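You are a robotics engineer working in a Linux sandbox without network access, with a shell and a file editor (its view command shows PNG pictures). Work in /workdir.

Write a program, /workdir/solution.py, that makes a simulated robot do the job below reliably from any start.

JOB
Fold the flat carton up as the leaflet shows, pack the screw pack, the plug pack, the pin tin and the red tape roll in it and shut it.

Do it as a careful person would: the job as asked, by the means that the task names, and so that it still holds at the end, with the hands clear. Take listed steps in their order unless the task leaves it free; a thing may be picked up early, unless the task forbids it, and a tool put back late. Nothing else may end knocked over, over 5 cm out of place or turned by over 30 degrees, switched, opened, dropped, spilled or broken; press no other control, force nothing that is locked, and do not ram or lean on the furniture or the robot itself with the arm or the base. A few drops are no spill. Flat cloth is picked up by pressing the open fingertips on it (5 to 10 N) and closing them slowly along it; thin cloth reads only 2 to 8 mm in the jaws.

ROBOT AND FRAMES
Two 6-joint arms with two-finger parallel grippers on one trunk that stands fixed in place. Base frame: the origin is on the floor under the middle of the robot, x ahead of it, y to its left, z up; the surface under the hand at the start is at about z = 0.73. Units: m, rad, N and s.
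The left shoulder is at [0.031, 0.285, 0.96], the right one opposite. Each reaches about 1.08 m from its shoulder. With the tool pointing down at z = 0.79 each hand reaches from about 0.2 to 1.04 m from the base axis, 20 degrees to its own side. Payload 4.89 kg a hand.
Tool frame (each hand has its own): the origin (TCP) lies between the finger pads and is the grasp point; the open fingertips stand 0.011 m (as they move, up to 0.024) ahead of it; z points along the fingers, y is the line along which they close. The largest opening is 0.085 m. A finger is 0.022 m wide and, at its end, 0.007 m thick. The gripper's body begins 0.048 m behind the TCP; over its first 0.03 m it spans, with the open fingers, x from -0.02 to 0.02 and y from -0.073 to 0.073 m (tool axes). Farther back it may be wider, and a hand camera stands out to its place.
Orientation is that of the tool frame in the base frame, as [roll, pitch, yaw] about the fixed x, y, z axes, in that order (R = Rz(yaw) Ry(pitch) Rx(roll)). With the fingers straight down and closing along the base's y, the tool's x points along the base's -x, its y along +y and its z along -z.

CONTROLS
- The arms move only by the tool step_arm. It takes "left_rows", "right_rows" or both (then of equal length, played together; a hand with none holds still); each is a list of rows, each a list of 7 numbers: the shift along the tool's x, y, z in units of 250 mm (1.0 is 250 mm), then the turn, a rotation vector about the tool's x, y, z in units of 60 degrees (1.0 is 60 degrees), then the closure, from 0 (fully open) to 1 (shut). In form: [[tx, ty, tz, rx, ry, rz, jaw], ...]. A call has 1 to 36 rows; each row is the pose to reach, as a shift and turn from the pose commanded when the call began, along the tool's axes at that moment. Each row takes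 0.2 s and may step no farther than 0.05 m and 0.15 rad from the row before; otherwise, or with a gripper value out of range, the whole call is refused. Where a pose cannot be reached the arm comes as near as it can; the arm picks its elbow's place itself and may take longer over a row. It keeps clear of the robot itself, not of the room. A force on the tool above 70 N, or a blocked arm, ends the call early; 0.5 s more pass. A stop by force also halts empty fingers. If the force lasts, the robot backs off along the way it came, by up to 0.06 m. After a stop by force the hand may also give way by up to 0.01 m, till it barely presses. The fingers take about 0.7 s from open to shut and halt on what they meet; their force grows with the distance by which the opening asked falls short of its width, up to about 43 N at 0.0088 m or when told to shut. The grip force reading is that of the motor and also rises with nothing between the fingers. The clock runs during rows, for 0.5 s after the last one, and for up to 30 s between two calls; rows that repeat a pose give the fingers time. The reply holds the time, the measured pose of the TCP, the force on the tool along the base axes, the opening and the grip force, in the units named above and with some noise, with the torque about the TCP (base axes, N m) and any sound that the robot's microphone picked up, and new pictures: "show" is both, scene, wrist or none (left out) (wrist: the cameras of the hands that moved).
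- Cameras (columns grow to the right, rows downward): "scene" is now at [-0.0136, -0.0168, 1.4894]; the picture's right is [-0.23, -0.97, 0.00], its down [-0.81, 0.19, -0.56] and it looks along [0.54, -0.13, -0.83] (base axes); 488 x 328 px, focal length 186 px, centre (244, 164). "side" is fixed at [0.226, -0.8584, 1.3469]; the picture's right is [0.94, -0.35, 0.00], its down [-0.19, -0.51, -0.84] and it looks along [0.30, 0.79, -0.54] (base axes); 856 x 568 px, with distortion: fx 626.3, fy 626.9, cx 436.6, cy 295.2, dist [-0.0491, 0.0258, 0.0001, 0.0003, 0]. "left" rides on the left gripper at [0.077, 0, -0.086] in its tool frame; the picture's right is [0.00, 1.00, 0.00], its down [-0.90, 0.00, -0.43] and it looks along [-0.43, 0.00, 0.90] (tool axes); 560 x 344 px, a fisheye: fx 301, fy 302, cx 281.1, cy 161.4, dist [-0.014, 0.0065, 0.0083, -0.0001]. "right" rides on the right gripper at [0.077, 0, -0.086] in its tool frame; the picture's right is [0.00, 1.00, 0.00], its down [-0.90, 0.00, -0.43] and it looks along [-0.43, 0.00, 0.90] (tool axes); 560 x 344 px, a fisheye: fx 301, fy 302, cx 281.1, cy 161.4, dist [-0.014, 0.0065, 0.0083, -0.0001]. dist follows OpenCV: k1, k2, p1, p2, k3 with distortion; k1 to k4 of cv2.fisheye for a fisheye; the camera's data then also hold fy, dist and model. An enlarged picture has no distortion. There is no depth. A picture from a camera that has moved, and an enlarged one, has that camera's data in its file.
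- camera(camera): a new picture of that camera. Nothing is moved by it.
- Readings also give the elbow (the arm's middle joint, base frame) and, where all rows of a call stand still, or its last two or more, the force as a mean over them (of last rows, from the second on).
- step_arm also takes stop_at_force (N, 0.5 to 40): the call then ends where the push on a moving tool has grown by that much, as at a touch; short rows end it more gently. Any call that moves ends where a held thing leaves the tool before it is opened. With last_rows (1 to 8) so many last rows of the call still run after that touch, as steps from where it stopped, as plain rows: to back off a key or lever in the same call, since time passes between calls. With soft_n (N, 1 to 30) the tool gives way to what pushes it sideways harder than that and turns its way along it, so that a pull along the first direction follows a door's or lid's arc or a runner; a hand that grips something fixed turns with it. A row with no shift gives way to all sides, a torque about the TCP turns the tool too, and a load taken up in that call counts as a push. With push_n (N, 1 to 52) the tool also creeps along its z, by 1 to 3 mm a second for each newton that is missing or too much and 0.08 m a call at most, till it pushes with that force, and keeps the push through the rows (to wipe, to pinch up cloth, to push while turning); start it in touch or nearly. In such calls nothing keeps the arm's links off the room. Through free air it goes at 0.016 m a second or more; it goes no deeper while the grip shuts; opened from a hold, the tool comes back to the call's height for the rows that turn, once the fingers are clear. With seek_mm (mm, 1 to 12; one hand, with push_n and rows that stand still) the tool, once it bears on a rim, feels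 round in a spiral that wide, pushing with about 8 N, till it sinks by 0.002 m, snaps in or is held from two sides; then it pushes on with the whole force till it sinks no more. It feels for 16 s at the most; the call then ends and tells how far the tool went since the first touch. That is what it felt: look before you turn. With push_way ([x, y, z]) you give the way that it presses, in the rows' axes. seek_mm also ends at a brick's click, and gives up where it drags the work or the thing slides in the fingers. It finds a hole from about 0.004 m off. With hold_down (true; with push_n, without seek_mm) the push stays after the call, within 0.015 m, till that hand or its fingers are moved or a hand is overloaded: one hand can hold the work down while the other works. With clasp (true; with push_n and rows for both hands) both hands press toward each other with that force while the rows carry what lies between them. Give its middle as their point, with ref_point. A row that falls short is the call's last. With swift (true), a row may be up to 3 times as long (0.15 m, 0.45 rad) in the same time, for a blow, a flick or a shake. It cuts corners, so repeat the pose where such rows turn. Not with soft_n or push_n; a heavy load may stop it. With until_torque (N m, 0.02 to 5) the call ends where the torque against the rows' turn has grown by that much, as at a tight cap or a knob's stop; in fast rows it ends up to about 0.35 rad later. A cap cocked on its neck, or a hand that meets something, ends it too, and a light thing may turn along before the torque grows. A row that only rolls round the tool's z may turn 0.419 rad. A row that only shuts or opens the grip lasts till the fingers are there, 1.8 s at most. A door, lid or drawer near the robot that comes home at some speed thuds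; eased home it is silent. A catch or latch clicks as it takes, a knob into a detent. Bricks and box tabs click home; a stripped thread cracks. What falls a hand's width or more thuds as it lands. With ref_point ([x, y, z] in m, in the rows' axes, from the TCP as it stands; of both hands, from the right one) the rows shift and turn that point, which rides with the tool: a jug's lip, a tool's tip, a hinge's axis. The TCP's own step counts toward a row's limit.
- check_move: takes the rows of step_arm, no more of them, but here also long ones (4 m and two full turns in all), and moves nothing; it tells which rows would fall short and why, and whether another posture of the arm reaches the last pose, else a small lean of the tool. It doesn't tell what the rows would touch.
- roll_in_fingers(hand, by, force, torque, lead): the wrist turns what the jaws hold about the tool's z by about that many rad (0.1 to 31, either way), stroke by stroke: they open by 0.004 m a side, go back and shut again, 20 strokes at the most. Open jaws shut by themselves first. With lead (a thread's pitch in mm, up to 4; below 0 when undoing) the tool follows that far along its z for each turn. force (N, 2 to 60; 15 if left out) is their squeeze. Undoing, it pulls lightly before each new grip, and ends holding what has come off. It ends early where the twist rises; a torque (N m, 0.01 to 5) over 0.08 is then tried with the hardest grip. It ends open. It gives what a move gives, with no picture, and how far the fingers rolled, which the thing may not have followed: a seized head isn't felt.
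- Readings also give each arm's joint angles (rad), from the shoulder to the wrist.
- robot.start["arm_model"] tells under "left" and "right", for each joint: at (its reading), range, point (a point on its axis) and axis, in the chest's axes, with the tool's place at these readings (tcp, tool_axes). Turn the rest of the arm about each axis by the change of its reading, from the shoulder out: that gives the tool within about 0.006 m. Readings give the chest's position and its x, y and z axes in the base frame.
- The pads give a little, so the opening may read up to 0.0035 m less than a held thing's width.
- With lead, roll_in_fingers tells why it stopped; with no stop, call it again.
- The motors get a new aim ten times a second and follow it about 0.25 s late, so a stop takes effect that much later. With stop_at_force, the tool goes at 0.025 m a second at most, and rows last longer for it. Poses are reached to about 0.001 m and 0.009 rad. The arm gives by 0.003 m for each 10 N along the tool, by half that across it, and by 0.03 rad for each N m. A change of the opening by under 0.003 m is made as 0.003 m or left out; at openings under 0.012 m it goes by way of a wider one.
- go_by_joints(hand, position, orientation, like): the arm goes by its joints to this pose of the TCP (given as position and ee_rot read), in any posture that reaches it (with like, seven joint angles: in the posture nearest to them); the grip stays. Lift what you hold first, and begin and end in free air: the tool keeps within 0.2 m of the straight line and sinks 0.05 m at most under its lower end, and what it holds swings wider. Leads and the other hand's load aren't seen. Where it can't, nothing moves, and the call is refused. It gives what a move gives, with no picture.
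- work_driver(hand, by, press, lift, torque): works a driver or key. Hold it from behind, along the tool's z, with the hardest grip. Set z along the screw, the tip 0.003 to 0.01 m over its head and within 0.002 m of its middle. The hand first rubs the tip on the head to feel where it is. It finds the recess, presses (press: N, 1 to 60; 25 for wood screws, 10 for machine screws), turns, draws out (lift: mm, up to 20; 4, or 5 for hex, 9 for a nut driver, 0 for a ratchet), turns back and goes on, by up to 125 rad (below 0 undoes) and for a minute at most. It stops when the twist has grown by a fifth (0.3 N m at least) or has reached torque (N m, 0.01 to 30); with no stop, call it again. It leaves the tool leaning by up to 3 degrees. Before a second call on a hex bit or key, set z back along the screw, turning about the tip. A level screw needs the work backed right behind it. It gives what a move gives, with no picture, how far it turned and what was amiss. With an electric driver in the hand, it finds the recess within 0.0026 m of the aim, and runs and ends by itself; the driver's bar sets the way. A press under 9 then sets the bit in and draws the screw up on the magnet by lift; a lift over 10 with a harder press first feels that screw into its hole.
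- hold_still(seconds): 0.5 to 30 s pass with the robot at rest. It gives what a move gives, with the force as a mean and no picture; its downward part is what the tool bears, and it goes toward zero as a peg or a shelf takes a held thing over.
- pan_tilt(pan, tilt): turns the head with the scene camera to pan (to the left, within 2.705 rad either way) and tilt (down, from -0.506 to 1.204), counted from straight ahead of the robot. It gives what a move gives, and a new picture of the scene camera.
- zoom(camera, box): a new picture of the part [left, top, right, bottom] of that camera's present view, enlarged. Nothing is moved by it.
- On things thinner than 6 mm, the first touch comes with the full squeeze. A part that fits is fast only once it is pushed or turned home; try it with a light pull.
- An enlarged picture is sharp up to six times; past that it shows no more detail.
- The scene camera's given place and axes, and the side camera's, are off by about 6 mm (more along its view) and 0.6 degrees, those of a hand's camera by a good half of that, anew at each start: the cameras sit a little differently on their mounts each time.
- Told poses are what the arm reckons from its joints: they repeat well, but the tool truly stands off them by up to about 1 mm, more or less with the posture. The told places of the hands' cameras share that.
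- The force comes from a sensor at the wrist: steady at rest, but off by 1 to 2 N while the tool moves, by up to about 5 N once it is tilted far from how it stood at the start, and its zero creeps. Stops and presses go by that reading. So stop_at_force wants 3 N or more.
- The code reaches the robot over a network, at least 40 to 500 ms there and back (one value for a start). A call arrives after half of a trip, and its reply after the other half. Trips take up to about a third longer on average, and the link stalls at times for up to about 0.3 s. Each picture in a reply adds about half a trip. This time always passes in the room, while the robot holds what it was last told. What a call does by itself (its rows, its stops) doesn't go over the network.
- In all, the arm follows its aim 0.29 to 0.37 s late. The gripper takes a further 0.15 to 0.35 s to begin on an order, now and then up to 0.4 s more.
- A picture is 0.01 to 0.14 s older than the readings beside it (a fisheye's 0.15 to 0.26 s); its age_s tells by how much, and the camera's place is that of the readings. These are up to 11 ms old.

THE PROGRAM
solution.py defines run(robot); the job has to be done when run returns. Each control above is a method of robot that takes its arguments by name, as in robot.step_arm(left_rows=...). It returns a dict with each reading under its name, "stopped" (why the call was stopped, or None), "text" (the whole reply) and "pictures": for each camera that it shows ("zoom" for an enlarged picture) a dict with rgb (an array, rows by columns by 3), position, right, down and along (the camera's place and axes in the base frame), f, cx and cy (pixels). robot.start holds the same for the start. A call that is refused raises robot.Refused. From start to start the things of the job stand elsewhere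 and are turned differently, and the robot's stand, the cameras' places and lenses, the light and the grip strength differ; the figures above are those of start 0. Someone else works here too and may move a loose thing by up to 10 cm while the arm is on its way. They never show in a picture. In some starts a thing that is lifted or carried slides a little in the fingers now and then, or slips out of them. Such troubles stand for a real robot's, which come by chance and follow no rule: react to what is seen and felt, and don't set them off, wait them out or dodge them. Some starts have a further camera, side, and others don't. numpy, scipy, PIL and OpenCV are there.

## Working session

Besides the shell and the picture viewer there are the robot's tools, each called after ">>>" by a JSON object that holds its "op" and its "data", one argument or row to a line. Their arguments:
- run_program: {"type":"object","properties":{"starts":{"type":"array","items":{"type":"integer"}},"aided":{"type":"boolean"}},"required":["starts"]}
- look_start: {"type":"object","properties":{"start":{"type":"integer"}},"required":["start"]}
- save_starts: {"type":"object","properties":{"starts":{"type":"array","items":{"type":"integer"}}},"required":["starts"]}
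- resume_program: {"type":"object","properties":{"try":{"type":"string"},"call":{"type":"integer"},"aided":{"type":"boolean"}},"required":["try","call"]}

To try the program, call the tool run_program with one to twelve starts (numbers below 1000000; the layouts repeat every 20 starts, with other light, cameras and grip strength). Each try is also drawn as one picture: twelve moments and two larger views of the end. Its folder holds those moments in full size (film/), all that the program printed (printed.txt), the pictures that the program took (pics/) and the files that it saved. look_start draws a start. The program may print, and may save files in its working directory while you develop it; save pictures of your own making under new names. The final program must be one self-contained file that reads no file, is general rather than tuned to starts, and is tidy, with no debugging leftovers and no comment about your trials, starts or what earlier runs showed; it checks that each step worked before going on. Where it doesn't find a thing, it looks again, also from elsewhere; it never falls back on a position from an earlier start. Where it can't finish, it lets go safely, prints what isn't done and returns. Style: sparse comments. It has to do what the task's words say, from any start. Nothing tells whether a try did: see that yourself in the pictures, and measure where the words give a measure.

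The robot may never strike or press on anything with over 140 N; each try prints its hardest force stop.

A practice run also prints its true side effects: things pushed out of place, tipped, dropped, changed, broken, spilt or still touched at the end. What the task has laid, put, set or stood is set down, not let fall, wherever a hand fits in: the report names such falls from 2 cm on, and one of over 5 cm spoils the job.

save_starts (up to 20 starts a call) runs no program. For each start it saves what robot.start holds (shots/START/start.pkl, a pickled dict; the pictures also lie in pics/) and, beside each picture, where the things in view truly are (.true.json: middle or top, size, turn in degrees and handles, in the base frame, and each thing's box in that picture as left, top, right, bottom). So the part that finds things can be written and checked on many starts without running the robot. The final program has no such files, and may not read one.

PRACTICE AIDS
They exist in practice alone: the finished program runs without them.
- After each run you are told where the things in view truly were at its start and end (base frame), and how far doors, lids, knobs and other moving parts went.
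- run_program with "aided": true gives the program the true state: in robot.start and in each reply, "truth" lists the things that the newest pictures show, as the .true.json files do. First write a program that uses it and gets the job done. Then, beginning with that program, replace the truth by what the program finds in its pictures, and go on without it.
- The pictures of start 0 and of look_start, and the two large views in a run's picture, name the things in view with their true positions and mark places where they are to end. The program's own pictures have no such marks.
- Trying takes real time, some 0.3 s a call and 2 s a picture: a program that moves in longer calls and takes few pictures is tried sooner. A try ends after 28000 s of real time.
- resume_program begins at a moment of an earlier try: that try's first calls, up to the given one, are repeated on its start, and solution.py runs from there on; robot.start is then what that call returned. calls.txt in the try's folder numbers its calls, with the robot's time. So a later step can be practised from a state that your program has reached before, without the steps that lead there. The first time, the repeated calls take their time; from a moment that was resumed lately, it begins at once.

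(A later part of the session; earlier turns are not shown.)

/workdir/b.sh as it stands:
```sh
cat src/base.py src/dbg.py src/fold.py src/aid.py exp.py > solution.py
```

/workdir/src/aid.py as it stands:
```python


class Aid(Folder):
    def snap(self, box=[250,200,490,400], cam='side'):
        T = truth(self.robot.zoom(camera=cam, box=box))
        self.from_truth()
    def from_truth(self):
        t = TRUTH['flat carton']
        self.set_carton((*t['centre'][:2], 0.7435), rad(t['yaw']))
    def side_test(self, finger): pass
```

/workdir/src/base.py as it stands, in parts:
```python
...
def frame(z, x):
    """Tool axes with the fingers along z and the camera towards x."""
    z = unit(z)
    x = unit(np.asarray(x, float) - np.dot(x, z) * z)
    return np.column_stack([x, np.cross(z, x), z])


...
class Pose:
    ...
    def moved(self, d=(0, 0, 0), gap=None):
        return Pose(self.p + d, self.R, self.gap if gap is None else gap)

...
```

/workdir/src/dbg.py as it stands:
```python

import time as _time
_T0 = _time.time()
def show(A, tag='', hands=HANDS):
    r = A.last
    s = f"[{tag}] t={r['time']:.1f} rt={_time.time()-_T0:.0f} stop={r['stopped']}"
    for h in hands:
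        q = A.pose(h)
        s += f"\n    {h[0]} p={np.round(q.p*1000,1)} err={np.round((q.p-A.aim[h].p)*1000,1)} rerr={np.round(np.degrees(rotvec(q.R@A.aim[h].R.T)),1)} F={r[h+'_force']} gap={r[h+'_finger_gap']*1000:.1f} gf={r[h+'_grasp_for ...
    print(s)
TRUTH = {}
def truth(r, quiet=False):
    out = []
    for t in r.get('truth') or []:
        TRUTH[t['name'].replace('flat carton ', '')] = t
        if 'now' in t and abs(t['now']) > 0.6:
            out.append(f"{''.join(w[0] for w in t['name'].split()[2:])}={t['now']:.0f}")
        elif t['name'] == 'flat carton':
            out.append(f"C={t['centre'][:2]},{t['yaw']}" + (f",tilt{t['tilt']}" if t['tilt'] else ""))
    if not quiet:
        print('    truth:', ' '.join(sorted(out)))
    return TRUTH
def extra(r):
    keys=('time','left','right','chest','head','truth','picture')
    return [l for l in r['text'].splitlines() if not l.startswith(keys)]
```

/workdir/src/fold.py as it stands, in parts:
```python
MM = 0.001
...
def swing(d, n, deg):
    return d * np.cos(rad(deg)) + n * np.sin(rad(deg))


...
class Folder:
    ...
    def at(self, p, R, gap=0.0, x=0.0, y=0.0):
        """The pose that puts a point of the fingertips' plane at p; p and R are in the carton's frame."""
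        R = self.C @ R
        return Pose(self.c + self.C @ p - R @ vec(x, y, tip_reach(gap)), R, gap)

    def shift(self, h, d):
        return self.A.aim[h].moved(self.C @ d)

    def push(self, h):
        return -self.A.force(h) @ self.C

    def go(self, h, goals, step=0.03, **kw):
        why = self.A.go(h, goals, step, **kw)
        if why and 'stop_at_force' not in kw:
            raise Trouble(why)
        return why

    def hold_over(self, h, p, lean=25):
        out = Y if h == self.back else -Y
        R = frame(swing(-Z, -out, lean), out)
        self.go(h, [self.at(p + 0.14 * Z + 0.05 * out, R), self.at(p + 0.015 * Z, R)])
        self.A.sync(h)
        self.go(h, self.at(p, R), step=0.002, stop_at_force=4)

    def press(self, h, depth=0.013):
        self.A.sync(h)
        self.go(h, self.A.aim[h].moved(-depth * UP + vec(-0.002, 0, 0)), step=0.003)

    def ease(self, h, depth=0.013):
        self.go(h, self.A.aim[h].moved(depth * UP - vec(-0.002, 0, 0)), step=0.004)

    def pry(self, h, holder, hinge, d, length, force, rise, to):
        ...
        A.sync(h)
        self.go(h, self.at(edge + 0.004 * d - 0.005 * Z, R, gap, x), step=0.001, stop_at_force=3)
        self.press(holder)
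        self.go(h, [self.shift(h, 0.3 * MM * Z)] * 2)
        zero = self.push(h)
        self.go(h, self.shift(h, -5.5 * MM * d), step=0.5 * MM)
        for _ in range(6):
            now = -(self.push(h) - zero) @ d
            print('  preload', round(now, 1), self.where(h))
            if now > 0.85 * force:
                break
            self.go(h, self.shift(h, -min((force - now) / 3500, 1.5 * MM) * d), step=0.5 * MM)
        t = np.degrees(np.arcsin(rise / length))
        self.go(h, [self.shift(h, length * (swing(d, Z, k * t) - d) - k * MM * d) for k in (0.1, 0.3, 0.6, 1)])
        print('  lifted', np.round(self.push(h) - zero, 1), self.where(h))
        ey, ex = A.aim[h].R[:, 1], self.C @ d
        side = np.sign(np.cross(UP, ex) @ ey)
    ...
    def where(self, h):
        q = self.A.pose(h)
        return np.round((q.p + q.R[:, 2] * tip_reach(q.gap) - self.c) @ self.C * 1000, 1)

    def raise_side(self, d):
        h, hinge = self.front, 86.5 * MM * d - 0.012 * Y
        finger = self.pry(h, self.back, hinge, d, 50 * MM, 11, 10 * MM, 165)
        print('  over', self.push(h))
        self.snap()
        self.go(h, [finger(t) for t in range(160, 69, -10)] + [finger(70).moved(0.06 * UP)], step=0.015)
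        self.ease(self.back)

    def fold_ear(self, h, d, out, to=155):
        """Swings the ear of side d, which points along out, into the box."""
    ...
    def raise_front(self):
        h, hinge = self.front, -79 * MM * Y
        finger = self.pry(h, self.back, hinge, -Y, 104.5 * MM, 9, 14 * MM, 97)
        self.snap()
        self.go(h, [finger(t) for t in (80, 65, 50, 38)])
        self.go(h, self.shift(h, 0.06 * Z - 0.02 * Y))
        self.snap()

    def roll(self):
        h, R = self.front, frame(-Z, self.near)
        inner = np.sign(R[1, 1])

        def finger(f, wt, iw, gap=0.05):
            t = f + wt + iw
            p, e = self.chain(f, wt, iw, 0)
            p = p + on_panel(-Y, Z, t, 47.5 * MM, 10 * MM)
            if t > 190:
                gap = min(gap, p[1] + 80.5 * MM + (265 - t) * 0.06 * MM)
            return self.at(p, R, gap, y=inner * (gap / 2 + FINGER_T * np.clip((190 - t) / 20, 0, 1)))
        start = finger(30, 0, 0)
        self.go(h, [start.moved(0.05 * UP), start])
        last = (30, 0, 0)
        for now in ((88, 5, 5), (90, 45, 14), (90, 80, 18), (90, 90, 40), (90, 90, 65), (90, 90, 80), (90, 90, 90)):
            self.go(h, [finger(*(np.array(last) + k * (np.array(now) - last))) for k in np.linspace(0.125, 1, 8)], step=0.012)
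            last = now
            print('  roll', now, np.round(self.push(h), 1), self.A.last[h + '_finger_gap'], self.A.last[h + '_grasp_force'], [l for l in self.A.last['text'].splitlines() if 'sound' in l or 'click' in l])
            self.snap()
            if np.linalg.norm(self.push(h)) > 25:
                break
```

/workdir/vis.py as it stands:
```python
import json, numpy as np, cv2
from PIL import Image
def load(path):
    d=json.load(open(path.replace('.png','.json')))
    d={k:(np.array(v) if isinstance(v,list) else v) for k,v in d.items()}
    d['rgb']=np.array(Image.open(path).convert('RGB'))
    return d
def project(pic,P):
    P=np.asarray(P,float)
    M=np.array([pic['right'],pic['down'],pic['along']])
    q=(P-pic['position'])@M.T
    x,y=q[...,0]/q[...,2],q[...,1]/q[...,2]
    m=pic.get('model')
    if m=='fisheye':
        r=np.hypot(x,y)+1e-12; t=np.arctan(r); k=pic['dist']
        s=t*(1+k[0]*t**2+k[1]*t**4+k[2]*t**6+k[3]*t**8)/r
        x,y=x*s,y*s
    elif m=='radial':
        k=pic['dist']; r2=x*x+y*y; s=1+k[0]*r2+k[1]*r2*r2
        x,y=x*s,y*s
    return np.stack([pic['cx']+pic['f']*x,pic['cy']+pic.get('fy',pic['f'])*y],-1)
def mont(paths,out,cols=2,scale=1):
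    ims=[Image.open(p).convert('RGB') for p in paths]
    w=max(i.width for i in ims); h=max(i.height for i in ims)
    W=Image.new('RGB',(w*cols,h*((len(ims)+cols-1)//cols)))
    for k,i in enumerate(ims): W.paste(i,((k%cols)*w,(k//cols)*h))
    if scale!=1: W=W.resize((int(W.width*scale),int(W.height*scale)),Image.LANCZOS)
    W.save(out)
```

>>> {"op": "resume_program", "data": {
  "try": "026_start0",
  "call": 93,
  "aided": true
}}

```text
start 0: the program ran to its end; ended at 218 s after 28 calls; force stops 0; side effects: flat box front is still touched; flat box inner is still touched; flat box roll is still touched; flat box left side is still touched; picture: runs/028_start0/film.png
truly, at the start (base frame, m): flat carton middle [0.435, -0.019, 0.743], turned 179.0 degrees; screw pack middle [0.62, 0.257, 0.749], turned -106.0 degrees; flat carton inside top [0.435, -0.021, 0.745], turned 179.0 degrees; plug pack middle [0.53, 0.293, 0.752], turned -166.0 degrees; pin tin middle [0.56, -0.468, 0.751], turned -23.0 degrees; red tape roll middle [0.435, -0.402, 0.751], turned -80.0 degrees; flat carton inner wall middle [0.438, 0.142, 0.743], turned to 0.0 degrees (shut 90.0, open 0.0); flat carton left front ear middle [0.549, 0.084, 0.743], turned to -0.0 degrees (shut 90.0, open 0.0); flat carton wall top middle [0.438, 0.114, 0.743], turned to 0.0 degrees (shut 90.0, open 0.0); flat carton left lid wing middle [0.532, -0.227, 0.743], turned to 0.0 degrees (shut 90.0, open 0.0); flat carton front wall middle [0.437, 0.085, 0.743], turned to -0.0 degrees (shut 90.0, open 0.0); flat carton left side middle [0.547, -0.021, 0.743], turned to 0.0 degrees (shut 90.0, open 0.0); flat carton lid flap middle [0.429, -0.317, 0.743], turned to 0.0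 degrees (shut 90.0, open 0.0); flat carton leaflet middle [0.75, -0.027, 0.863], turned -88.0 degrees; flat carton right front ear middle [0.326, 0.088, 0.743], turned to -0.0 degrees (shut 90.0, open 0.0); flat carton left back ear middle [0.544, -0.125, 0.743], turned to 0.0 degrees (shut 90.0, open 0.0)
truly, at the end (base frame, m): flat carton middle [0.42, 0.0, 0.832], turned -178.0 degrees; screw pack middle [0.622, 0.257, 0.749], turned -104.0 degrees; flat carton inside top [0.42, -0.002, 0.833], turned -178.0 degrees; plug pack middle [0.53, 0.294, 0.752], turned -166.0 degrees; pin tin middle [0.56, -0.468, 0.751], turned -23.0 degrees; red tape roll middle [0.435, -0.402, 0.751], turned -80.0 degrees; flat carton inner wall middle [0.45, 0.054, 0.873], turned to 104.0 degrees (shut 90.0, open 0.0); flat carton front wall middle [0.442, 0.076, 0.863], turned to 83.1 degrees (shut 90.0, open 0.0); flat carton wall top middle [0.459, 0.073, 0.885], turned to 29.4 degrees (shut 90.0, open 0.0); flat carton left side middle [0.503, -0.002, 0.798], turned to 89.4 degrees (shut 90.0, open 0.0); flat carton right front ear middle [0.396, 0.069, 0.898], turned to 89.2 degrees (shut 90.0, open 0.0); flat carton left back ear middle [0.505, -0.101, 0.774], turned to -28.5 degrees (shut 90.0, open 0.0); flat carton right side middle [0.367, -0.007, 0.905], turned to 90.0 degrees (shut 90.0, open 0.0); flat carton board middle [0.444, -0.091, 0.736], turned -91.0 degrees; flat carton back wall middle [0.413, -0.104, 0.819], turned to 7.6 degrees (shut 90.0, open 0.0); flat carton left lid wing middle [0.495, -0.203, 0.756], turned to 2.7 degrees (shut 90.0, open 0.0)
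truly, parts that move: flat carton inner wall turns from 90 (shut) to 0 (open) degrees: 0 at the start, 0 to 121.1 on the way, 104 at the end; flat carton left front ear turns from 90 (shut) to 0 (open) degrees: -0 at the start, -0 to 90 on the way, 89.4 at the end; flat carton wall top turns from 90 (shut) to 0 (open) degrees: 0 at the start, 0 to 61 on the way, 29.4 at the end; flat carton left lid wing turns from 90 (shut) to 0 (open) degrees: 0 at the start, 0 to 2.7 on the way, 2.7 at the end; flat carton front wall turns from 90 (shut) to 0 (open) degrees: -0 at the start, -0 to 90.5 on the way, 83.1 at the end; flat carton left side turns from 90 (shut) to 0 (open) degrees: 0 at the start, 0 to 91.8 on the way, 89.4 at the end; flat carton lid flap turns from 90 (shut) to 0 (open) degrees: 0 at the start, 0 to 0 on the way, 0 at the end; flat carton right front ear turns from 90 (shut) to 0 (open) degrees: -0 at the start, -0 to 90 on the way, 89.2 at the end
    truth: C=[0.435, -0.017],179.0 fw=90 iw=121 lbe=-28 ls=88 rbe=-32 rfe=90 rs=88 wt=56
tight [ 0.1 -0.1  0.3] [ -0.7 -74.9  12.2] 0.0092 9.3 []
    truth: C=[0.435, -0.017],179.0 fw=90 iw=120 lbe=-28 ls=88 rbe=-32 rfe=90 rs=88 wt=59
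tap [-10.   -4.2  -2.8] [95.9 -9.1 35.3] 0.0 34.2 []
    truth: C=[0.442, -0.016],-179.0 fw=90 iw=119 lfe=90 ls=88 rbe=-32 rfe=90 rs=88 wt=60
tap [-11.4  -5.7  -3.1] [95.3 -9.  35.8] 0.0 34.7 []
    truth: C=[0.446, -0.015],-177.0 fw=90 iw=119 lfe=90 ls=88 rbe=-32 rfe=90 rs=92 wt=61
off [ 1.2 -0.2 -0.4] [109.6 -10.4  35. ] 0.0 34.5 []
    truth: C=[0.437, -0.018],180.0 fw=90 iw=119 lfe=90 ls=88 rbe=-32 rfe=90 rs=92 wt=61
tap [ 8.6 -3.3  0.2] [-97.2  -9.2  36.1] 0.0 33.9 []
    truth: C=[0.432, -0.017],178.0 fw=90 iw=119 lbe=-28 lfe=90 ls=88 rfe=90 rs=92 wt=61
tap [ 9.4 -3.3  0.3] [-95.8  -8.9  36.5] 0.0 34.9 []
    truth: C=[0.428, -0.017],176.0 fw=90 iw=118 lbe=-28 lfe=90 ls=92 rfe=90 rs=92 wt=61
off [0.7 0.  0. ] [-110.3  -10.1   35.2] 0.0 34.9 []
    truth: C=[0.435, -0.018],178.0 fw=90 iw=119 lbe=-28 lfe=90 ls=92 rfe=90 rs=92 wt=61
down [-0.3  0.6 -4.5] [  0.5 -75.7  11.9] 0.0096 8.5 []
    truth: C=[0.435, -0.018],178.0 fw=90 iw=119 lbe=-28 lfe=90 ls=92 rfe=90 rs=92 wt=61
down [ -2.4   2.2 -12.4] [  0.6 -75.7  11.8] 0.0096 9.2 []
    truth: C=[0.435, -0.018],178.0 fw=90 iw=119 lbe=-28 lfe=90 ls=92 rfe=90 rs=92 wt=61
down [ -2.    1.9 -14.3] [  0.  -75.7   9.3] 0.0096 10.1 []
    truth: C=[0.435, -0.018],178.0 fw=90 iw=119 lbe=-28 lfe=90 ls=92 rfe=90 rs=92 wt=61
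open [ 0.3 -1.  -0.4] [  0.1 -75.5  11.3] 0.0399 1.6 []
    truth: C=[0.435, -0.007],179.0 fw=85 iw=96 lbe=-28 ls=91 rbe=-32 rfe=89 rs=91 wt=44
up [ 2.8 -2.6  4.4] [ -1.7 -64.5 106.4] 0.0416 4.9 []
    truth: C=[0.42, 0.0],-178.0,tilt39 bw=8 fw=83 iw=104 lbe=-28 llw=3 ls=89 rfe=89 rs=90 wt=29
```

```bash
cd /workdir; tail -12 runs/028_start0/calls.txt | tr '\n' ';'; cat > exp.py <<'E'
def run(robot):
    J = Aid(robot); A=J.A
    box=[290,230,450,330]
    J.snap(box)
    A.aim['right'].gap=0
    h,b=J.front,J.back
    def st(tag,h=h):
        print(tag, np.round(J.push(h), 1), J.where(h), A.last[h + '_finger_gap'], A.last[h + '_grasp_force'], extra(A.last)); J.snap(box)
    J.go(h,[A.aim[h].moved(gap=0.0095)]*3); st('loose')
    R=frame(-Z-0.45*Y+0.45*J.near,Y)
    p=lambda z: J.at(-60*MM*J.near-75*MM*Y+z*MM*Z,R)
    J.go(b,[J.shift(b,0.05*Z),p(85),p(62)])
    for z in (57,53,50,47,44):
        J.go(b,p(z),step=0.002); st('press',b)
    J.go(b,p(80)); st('off',b)
    J.go(h,[A.aim[h].moved(gap=0.04)]*3); st('open')
E
sh b.sh
```

```text
110 207.5 s step_arm;111 207.6 s zoom;112 209.1 s step_arm;113 209.3 s zoom;114 210.8 s step_arm;115 210.9 s zoom;116 212.4 s step_arm;117 212.6 s zoom;118 215.5 s step_arm;119 215.7 s zoom;120 217.3 s step_arm;121 217.5 s zoom;
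```

>>> {"op": "resume_program", "data": {
  "try": "028_start0",
  "call": 110,
  "aided": true
}}

```text
start 0: the program ran to its end; ended at 224 s after 18 calls; force stops 0; side effects: flat box inner is still touched; picture: runs/029_start0/film.png
truly, at the start (base frame, m): flat carton middle [0.435, -0.019, 0.743], turned 179.0 degrees; screw pack middle [0.62, 0.257, 0.749], turned -106.0 degrees; flat carton inside top [0.435, -0.021, 0.745], turned 179.0 degrees; plug pack middle [0.53, 0.293, 0.752], turned -166.0 degrees; pin tin middle [0.56, -0.468, 0.751], turned -23.0 degrees; red tape roll middle [0.435, -0.402, 0.751], turned -80.0 degrees; flat carton inner wall middle [0.438, 0.142, 0.743], turned to 0.0 degrees (shut 90.0, open 0.0); flat carton left front ear middle [0.549, 0.084, 0.743], turned to -0.0 degrees (shut 90.0, open 0.0); flat carton wall top middle [0.438, 0.114, 0.743], turned to 0.0 degrees (shut 90.0, open 0.0); flat carton left lid wing middle [0.532, -0.227, 0.743], turned to 0.0 degrees (shut 90.0, open 0.0); flat carton front wall middle [0.437, 0.085, 0.743], turned to -0.0 degrees (shut 90.0, open 0.0); flat carton left side middle [0.547, -0.021, 0.743], turned to 0.0 degrees (shut 90.0, open 0.0); flat carton lid flap middle [0.429, -0.317, 0.743], turned to 0.0 degrees (shut 90.0, open 0.0); flat carton leaflet middle [0.75, -0.027, 0.863], turned -88.0 degrees; flat carton right front ear middle [0.326, 0.088, 0.743], turned to -0.0 degrees (shut 90.0, open 0.0); flat carton left back ear middle [0.544, -0.125, 0.743], turned to 0.0 degrees (shut 90.0, open 0.0)
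truly, at the end (base frame, m): flat carton middle [0.436, -0.01, 0.743], turned 179.0 degrees; screw pack middle [0.622, 0.257, 0.748], turned -104.0 degrees; flat carton inside top [0.436, -0.012, 0.745], turned 179.0 degrees; plug pack middle [0.53, 0.294, 0.752], turned -166.0 degrees; pin tin middle [0.56, -0.468, 0.751], turned -23.0 degrees; red tape roll middle [0.435, -0.402, 0.751], turned -80.0 degrees; flat carton inner wall middle [0.437, 0.052, 0.778], turned to 98.0 degrees (shut 90.0, open 0.0); flat carton wall top middle [0.437, 0.068, 0.796], turned to 49.3 degrees (shut 90.0, open 0.0); flat carton front wall middle [0.437, 0.07, 0.769], turned to 87.3 degrees (shut 90.0, open 0.0); flat carton right front ear middle [0.379, 0.066, 0.77], turned to 89.4 degrees (shut 90.0, open 0.0); flat carton left front ear middle [0.495, 0.065, 0.77], turned to 89.3 degrees (shut 90.0, open 0.0); flat carton left side middle [0.523, -0.012, 0.769], turned to 87.9 degrees (shut 90.0, open 0.0); flat carton right side middle [0.348, -0.009, 0.769], turned to 87.9 degrees (shut 90.0, open 0.0); flat carton board middle [0.444, -0.091, 0.736], turned -91.0 degrees; flat carton back wall middle [0.434, -0.115, 0.744], turned to 0.0 degrees (shut 90.0, open 0.0); flat carton left back ear middle [0.535, -0.112, 0.768], turned to -28.5 degrees (shut 90.0, open 0.0)
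truly, parts that move: flat carton inner wall turns from 90 (shut) to 0 (open) degrees: 0 at the start, 0 to 121.1 on the way, 98 at the end; flat carton left front ear turns from 90 (shut) to 0 (open) degrees: -0 at the start, -0 to 90 on the way, 89.3 at the end; flat carton wall top turns from 90 (shut) to 0 (open) degrees: 0 at the start, 0 to 67.1 on the way, 49.3 at the end; flat carton left lid wing turns from 90 (shut) to 0 (open) degrees: 0 at the start, 0 to 0 on the way, 0 at the end; flat carton front wall turns from 90 (shut) to 0 (open) degrees: -0 at the start, -0 to 90.5 on the way, 87.3 at the end; flat carton left side turns from 90 (shut) to 0 (open) degrees: 0 at the start, 0 to 91.8 on the way, 87.9 at the end; flat carton lid flap turns from 90 (shut) to 0 (open) degrees: 0 at the start, 0 to 0 on the way, 0 at the end; flat carton right front ear turns from 90 (shut) to 0 (open) degrees: -0 at the start, -0 to 90 on the way, 89.4 at the end
    truth: C=[0.435, -0.018],178.0 fw=90 iw=119 lbe=-28 lfe=90 ls=92 rfe=90 rs=92 wt=61
loose [0.7 0.  0.5] [  0.5 -75.8  12.2] 0.0109 3.5 []
    truth: C=[0.435, -0.017],179.0 fw=90 iw=121 lbe=-28 lfe=90 ls=91 rfe=90 rs=91 wt=56
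press [ 6.3 -4.5 -5.2] [-61.9 -74.5  60. ] 0.0 34.3 []
    truth: C=[0.435, -0.016],179.0 fw=90 iw=120 lbe=-28 lfe=90 ls=91 rfe=90 rs=91 wt=57
press [ 6.6 -5.  -4.7] [-62.3 -73.9  56.2] 0.0 34.7 []
    truth: C=[0.435, -0.016],179.0 fw=90 iw=120 lbe=-28 lfe=90 ls=91 rfe=90 rs=91 wt=57
press [ 8.2 -5.8 -9.2] [-62.4 -73.9  54.7] 0.0 35.2 []
    truth: C=[0.435, -0.016],179.0 fw=90 iw=120 lbe=-28 lfe=90 ls=91 rfe=90 rs=91 wt=57
press [  3.6  -6.5 -16.2] [-62.5 -74.6  54.1] 0.0 34.3 []
    truth: C=[0.435, -0.016],179.0 fw=90 iw=120 lbe=-28 lfe=90 ls=91 rfe=90 rs=91 wt=58
press [  3.   -5.3 -20. ] [-62.5 -74.1  53.3] 0.0 34.1 []
    truth: C=[0.435, -0.016],179.0 fw=90 iw=112 lbe=-28 lfe=90 ls=88 rfe=90 rs=91 wt=67
off [ 7.1 -4.7  4.7] [-60.9 -74.1  79.1] 0.0 34.7 []
    truth: C=[0.436, -0.017],179.0,tilt1 fw=90 iw=114 lbe=-28 lfe=90 ls=88 rfe=90 rs=91 wt=64
open [-0.1 -1.3 -0.3] [  0.9 -75.1  16.8] 0.0399 0.2 []
    truth: C=[0.436, -0.01],179.0 fw=87 iw=98 lbe=-28 lfe=89 ls=88 rfe=89 rs=88 wt=49
```

```bash
cd /workdir; ls runs/029_start0/pics | grep png | tr '\n' ' '; ls runs/026_start0/pics | grep png | tail -12| tr '\n' ' '; python -c "
from vis import *
import glob
p=sorted(glob.glob('runs/029_start0/pics/*.png')); q=sorted(glob.glob('runs/028_start0/pics/*.png'))
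mont([q[0],q[7],p[5],p[-1]],'pics/m.png',2,0.9)"
```

```text
142_zoom.png 144_zoom.png 147_zoom.png 150_zoom.png 152_zoom.png 154_zoom.png 156_zoom.png 158_zoom.png 160_zoom.png 073_zoom.png 098_zoom.png 101_zoom.png 105_zoom.png 107_zoom.png 110_zoom.png 112_zoom.png 115_zoom.png 118_zoom.png 120_zoom.png 123_zoom.png 125_zoom.png 
```

View /workdir/pics/m.png

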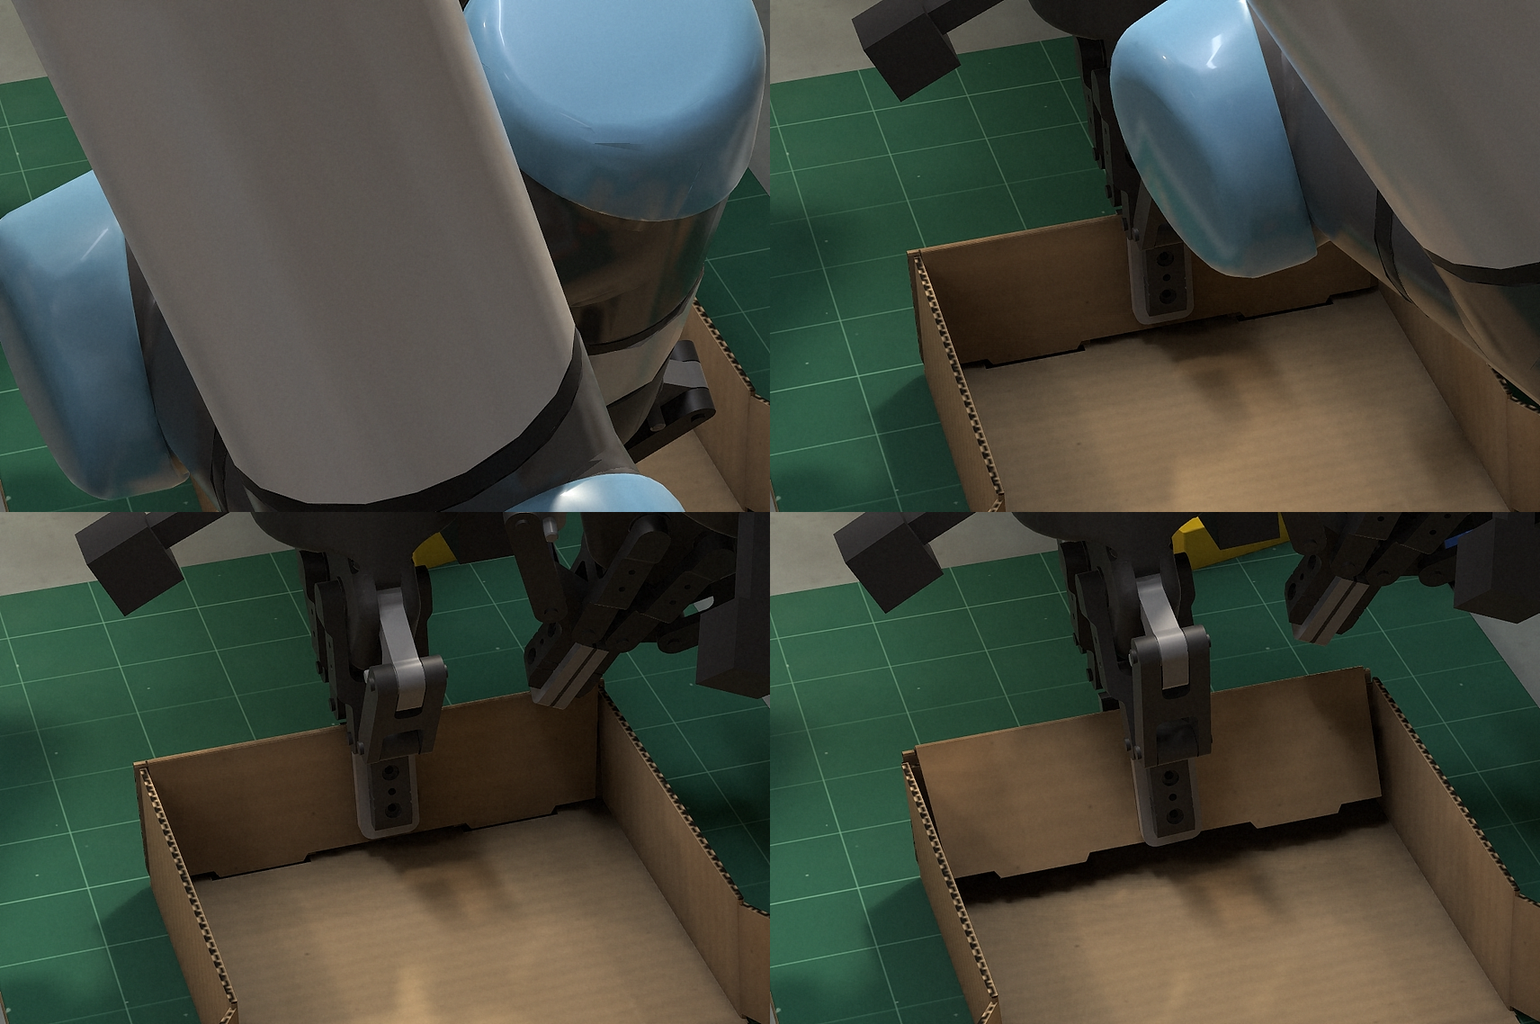

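```bash
cd /workdir; python - <<'E'
s=open('src/fold.py').read()
s=s.replace('''11, 10 * MM, 165)
''','''11, 10 * MM, 165)
        for _ in range(4):
            if -self.push(h)[2] > 30:
                break
            self.go(h, self.shift(h, -(34 + self.push(h)[2]) / 3000 * swing(Z, -d, -20) ), step=0.002)
        self.A.last = self.robot.hold_still(seconds=3)
''')
s=s.replace("[l for l in self.A.last['text'].splitlines() if 'sound' in l or 'click' in l]","extra(self.A.last)")
s=s.replace("print('  preload', round(now, 1), self.where(h))","pass")
s=s.replace("(90, 80, 18), (90, 90, 40)","(90, 65, 14), (90, 80, 18), (90, 90, 40)")
open('src/fold.py','w').write(s)
E
cat > exp.py <<'E'
def run(robot):
    J = Aid(robot); A=J.A
    truth(robot.start); J.from_truth()
    J.hold_over(J.back, 0.025*Y, 32)
    J.raise_side(J.near); J.snap(); assert TRUTH["right side"]["now"]>50
    J.raise_side(-J.near); J.snap()
    J.press(J.back,0.008)
    J.fold_ear(J.front,-J.near,-Y); J.snap()
    J.fold_ear(J.front,J.near,-Y); J.snap()
    J.ease(J.back,0.008)
    J.go(J.back, J.shift(J.back,0.01*Z))
    J.hold_over(J.back, 0.06*Y, 32)
    J.raise_front()
    J.roll()
    h=J.front
    J.go(h,[A.aim[h].moved(gap=0.03)]*3); J.snap()
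E
sh b.sh
```

```text
(no output)
```

>>> {"op": "run_program", "data": {
  "starts": [0],
  "aided": true
}}

```text
start 0: the program ran to its end; ended at 208 s after 106 calls; force stops 0; side effects: flat box is still touched; flat box front is still touched; flat box inner is still touched; picture: runs/030_start0/film.png
truly, at the start (base frame, m): flat carton middle [0.435, -0.019, 0.743], turned 179.0 degrees; screw pack middle [0.62, 0.257, 0.749], turned -106.0 degrees; flat carton inside top [0.435, -0.021, 0.745], turned 179.0 degrees; plug pack middle [0.53, 0.293, 0.752], turned -166.0 degrees; pin tin middle [0.56, -0.468, 0.751], turned -23.0 degrees; red tape roll middle [0.435, -0.402, 0.751], turned -80.0 degrees; flat carton inner wall middle [0.438, 0.142, 0.743], turned to 0.0 degrees (shut 90.0, open 0.0); flat carton left front ear middle [0.549, 0.084, 0.743], turned to -0.0 degrees (shut 90.0, open 0.0); flat carton wall top middle [0.438, 0.114, 0.743], turned to 0.0 degrees (shut 90.0, open 0.0); flat carton left lid wing middle [0.532, -0.227, 0.743], turned to 0.0 degrees (shut 90.0, open 0.0); flat carton front wall middle [0.437, 0.085, 0.743], turned to -0.0 degrees (shut 90.0, open 0.0); flat carton left side middle [0.547, -0.021, 0.743], turned to 0.0 degrees (shut 90.0, open 0.0); flat carton lid flap middle [0.429, -0.317, 0.743], turned to 0.0 degrees (shut 90.0, open 0.0); flat carton leaflet middle [0.75, -0.027, 0.863], turned -88.0 degrees; flat carton right front ear middle [0.326, 0.088, 0.743], turned to -0.0 degrees (shut 90.0, open 0.0); flat carton left back ear middle [0.544, -0.125, 0.743], turned to 0.0 degrees (shut 90.0, open 0.0)
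truly, at the end (base frame, m): flat carton middle [0.515, -0.017, 0.743], turned 159.0 degrees; screw pack middle [0.622, 0.257, 0.749], turned -104.0 degrees; flat carton inside top [0.514, -0.018, 0.745], turned 159.0 degrees; plug pack middle [0.53, 0.293, 0.752], turned -166.0 degrees; pin tin middle [0.56, -0.468, 0.751], turned -23.0 degrees; red tape roll middle [0.435, -0.402, 0.751], turned -80.0 degrees; flat carton wall top middle [0.545, 0.062, 0.791], turned to 140.0 degrees (shut 90.0, open 0.0); flat carton inner wall middle [0.538, 0.043, 0.771], turned to 5.0 degrees (shut 90.0, open 0.0); flat carton front wall middle [0.545, 0.061, 0.768], turned to 81.5 degrees (shut 90.0, open 0.0); flat carton back wall middle [0.477, -0.114, 0.743], turned to 0.3 degrees (shut 90.0, open 0.0); flat carton board middle [0.444, -0.091, 0.736], turned -91.0 degrees; flat carton right back ear middle [0.379, -0.067, 0.766], turned to -44.0 degrees (shut 90.0, open 0.0); flat carton right front ear middle [0.447, 0.113, 0.766], turned to -45.7 degrees (shut 90.0, open 0.0); flat carton right side middle [0.432, 0.015, 0.768], turned to 84.1 degrees (shut 90.0, open 0.0); flat carton left back ear middle [0.581, -0.153, 0.744], turned to 0.5 degrees (shut 90.0, open 0.0); flat carton left front ear middle [0.657, 0.041, 0.745], turned to 2.0 degrees (shut 90.0, open 0.0)
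truly, parts that move: flat carton inner wall turns from 90 (shut) to 0 (open) degrees: 0 at the start, 0 to 13.4 on the way, 5 at the end; flat carton left front ear turns from 90 (shut) to 0 (open) degrees: -0 at the start, -0 to 2.4 on the way, 2 at the end; flat carton wall top turns from 90 (shut) to 0 (open) degrees: 0 at the start, 0 to 147.4 on the way, 140 at the end; flat carton left lid wing turns from 90 (shut) to 0 (open) degrees: 0 at the start, 0 to 0 on the way, 0 at the end; flat carton front wall turns from 90 (shut) to 0 (open) degrees: -0 at the start, -0 to 92.9 on the way, 81.5 at the end; flat carton left side turns from 90 (shut) to 0 (open) degrees: 0 at the start, 0 to 0.6 on the way, 0.3 at the end; flat carton lid flap turns from 90 (shut) to 0 (open) degrees: 0 at the start, 0 to 0 on the way, 0 at the end; flat carton right front ear turns from 90 (shut) to 0 (open) degrees: -0 at the start, -78.9 to -0 on the way, -45.7 at the end
    truth: C=[0.435, -0.019],179.0
  lifted [-11.4   0.    1.3] [145.9 -12.6   7.7]
  over [-14.56236548   3.44637658 -32.8       ]
    truth: C=[0.438, -0.019],178.0 rbe=-79 rfe=-79 rs=162
    truth: C=[0.438, -0.019],178.0 rbe=-44 rfe=-44 rs=96
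  lifted [ 0.6 -0.1  0.3] [-134.6  -11.7    9.4]
  over [  5.89862637   3.0076913  -31.1       ]
    truth: C=[0.427, -0.02],180.0 rbe=-44 rs=96
    truth: C=[0.427, -0.02],180.0 rbe=-44 rs=96
  ear [-0.2  0.2  0.2]
    truth: C=[0.427, -0.02],180.0 rbe=-44 rs=96
    truth: C=[0.427, -0.02],180.0 rbe=-44 rs=96
  ear [ 0.5 -0.2  0.3]
    truth: C=[0.469, -0.022],167.0 rbe=-44 rfe=-35 rs=95
    truth: C=[0.515, -0.017],159.0 rbe=-44 rfe=-35 rs=96
  lifted [-0.6  8.1  0.6] [   0.4 -192.9   13.6]
    truth: C=[0.514, -0.018],159.0 fw=88 iw=9 rbe=-44 rs=95 wt=10
    truth: C=[0.515, -0.017],159.0 fw=42 iw=1 rbe=-44 rs=91 wt=1
  roll (88, 5, 5) [0.5 1.8 0.7] 0.0502 0.1 []
    truth: C=[0.515, -0.017],159.0 fw=88 iw=7 rbe=-44 rs=90 wt=8
  roll (90, 45, 14) [ 0.1  0.6 -3.5] 0.0505 0.4 []
    truth: C=[0.515, -0.017],159.0 fw=90 iw=13 rbe=-44 rs=88 wt=39
  roll (90, 65, 14) [ 0.4  1.1 -2.7] 0.0502 0.0 []
    truth: C=[0.515, -0.017],159.0 fw=92 iw=12 rbe=-44 rfe=-69 rs=85 wt=62
  roll (90, 80, 18) [ 0.9  0.8 -2.6] 0.0505 0.1 []
    truth: C=[0.515, -0.017],159.0 fw=93 iw=12 rbe=-44 rfe=-69 rs=85 wt=80
  roll (90, 90, 40) [ 0.5 -0.4 -2.4] 0.0409 0.0 []
    truth: C=[0.515, -0.017],159.0 fw=91 iw=9 lfe=2 rbe=-44 rfe=-68 rs=85 wt=114
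  roll (90, 90, 65) [ 0.3  0.1 -3.3] 0.0271 1.5 []
    truth: C=[0.515, -0.017],159.0 fw=88 iw=8 lfe=2 rbe=-44 rfe=-60 rs=84 wt=138
  roll (90, 90, 80) [ 1.6 -2.6 -4.7] 0.0241 24.6 []
    truth: C=[0.515, -0.017],159.0 fw=86 iw=6 lfe=2 rbe=-44 rfe=-56 rs=84 wt=144
  roll (90, 90, 90) [-0.5 -6.8 -8. ] 0.0238 39.9 []
    truth: C=[0.515, -0.017],159.0 fw=86 iw=2 lfe=2 rbe=-44 rfe=-55 rs=84 wt=147
    truth: C=[0.515, -0.017],159.0 fw=82 iw=5 lfe=2 rbe=-44 rfe=-46 rs=84 wt=140
```

```bash
cd /workdir; ls; cat b.sh; cat src/base.py
```

```text
b.sh
exp.py
exp_side1.py
pics
runs
shots
show_starts.py
solution.py
src
start0
vis.py
cat src/base.py src/dbg.py src/fold.py src/aid.py exp.py > solution.py
import re

import numpy as np
import cv2
from scipy.spatial.transform import Rotation as Rot

HANDS = ('left', 'right')
UP = np.array([0.0, 0.0, 1.0])
rad = np.radians


def vec(*a):
    return np.array(a, float)


def unit(v):
    v = np.asarray(v, float)
    return v / np.linalg.norm(v)


def turn(axis, angle):
    return Rot.from_rotvec(unit(axis) * angle).as_matrix()


def rotvec(R):
    return Rot.from_matrix(R).as_rotvec()


def frame(z, x):
    """Tool axes with the fingers along z and the camera towards x."""
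    z = unit(z)
    x = unit(np.asarray(x, float) - np.dot(x, z) * z)
    return np.column_stack([x, np.cross(z, x), z])


def tip_reach(gap):
    """How far the fingertips stand ahead of the TCP at this opening."""
    s = (gap / 2 - 0.005) / 0.057
    return 0.0105 + 0.057 * (np.sqrt(1 - s * s) - 0.753)


class Pose:
    def __init__(self, p, R, gap):
        self.p, self.R, self.gap = np.array(p, float), np.array(R, float), float(gap)

    def moved(self, d=(0, 0, 0), gap=None):
        return Pose(self.p + d, self.R, self.gap if gap is None else gap)

    def towards(self, o, t):
        R = self.R @ Rot.from_rotvec(t * rotvec(self.R.T @ o.R)).as_matrix()
        return Pose(self.p + t * (o.p - self.p), R, self.gap + t * (o.gap - self.gap))


class Arms:
    """Moves both hands along lists of absolute poses."""

    def __init__(self, robot):
        self.robot = robot
        self.last = robot.start
        self.aim = {}
        for h in HANDS:
            self.aim[h] = self.pose(h)

    def pose(self, h):
        r = self.last
        R = Rot.from_euler('xyz', r[h + '_ee_rot']).as_matrix()
        return Pose(r[h + '_position'], R, min(r[h + '_finger_gap'], 0.085))

    def force(self, h):
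        return np.array(self.last[h + '_force'], float)

    def sync(self, h):
        gap = self.aim[h].gap
        self.aim[h] = self.pose(h)
        self.aim[h].gap = gap

    def rows(self, h, poses):
        a = self.aim[h]
        return [[*map(float, a.R.T @ (q.p - a.p) / 0.25), *map(float, rotvec(a.R.T @ q.R) / rad(60)),
                 float(np.clip(1 - q.gap / 0.085, 0, 1))] for q in poses]

    def play(self, paths, carrying=False, **kw):
        """Returns why the move was stopped, or None. Card that slides off the fingers is no reason to stop."""
        n = max(len(p) for p in paths.values())
        paths = {h: p + [p[-1]] * (n - len(p)) for h, p in paths.items()}
        i = 0
        while i < n:
            part = {h: p[i:i + 36] for h, p in paths.items()}
            self.last = self.robot.step_arm(**{h + '_rows': self.rows(h, p) for h, p in part.items()}, **kw)
            for h, p in part.items():
                self.aim[h] = p[-1]
            why = self.last['stopped']
            if not why:
                i += 36
                continue
            for h in part:
                self.sync(h)
            row = re.search(r'row (\d+)', why)
            if carrying or 'left the tool' not in why or not row:
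                return why
            i += int(row.group(1)) - 1
            rest = {h: self.path(h, p[i:]) for h, p in paths.items()}
            return self.play(rest, **kw)
        return None

    def path(self, h, goals, step=0.03, swing=0.13):
        out, a = [], self.aim[h]
        for b in goals if isinstance(goals, list) else [goals]:
            n = max(1, int(np.ceil(max(np.linalg.norm(b.p - a.p) / step,
                                       np.linalg.norm(rotvec(a.R.T @ b.R)) / swing) - 1e-6)))
            out += [a.towards(b, (i + 1) / n) for i in range(n)]
            a = b
        return out

    def go(self, h, goals, step=0.03, swing=0.13, **kw):
        return self.play({h: self.path(h, goals, step, swing)}, **kw)
```

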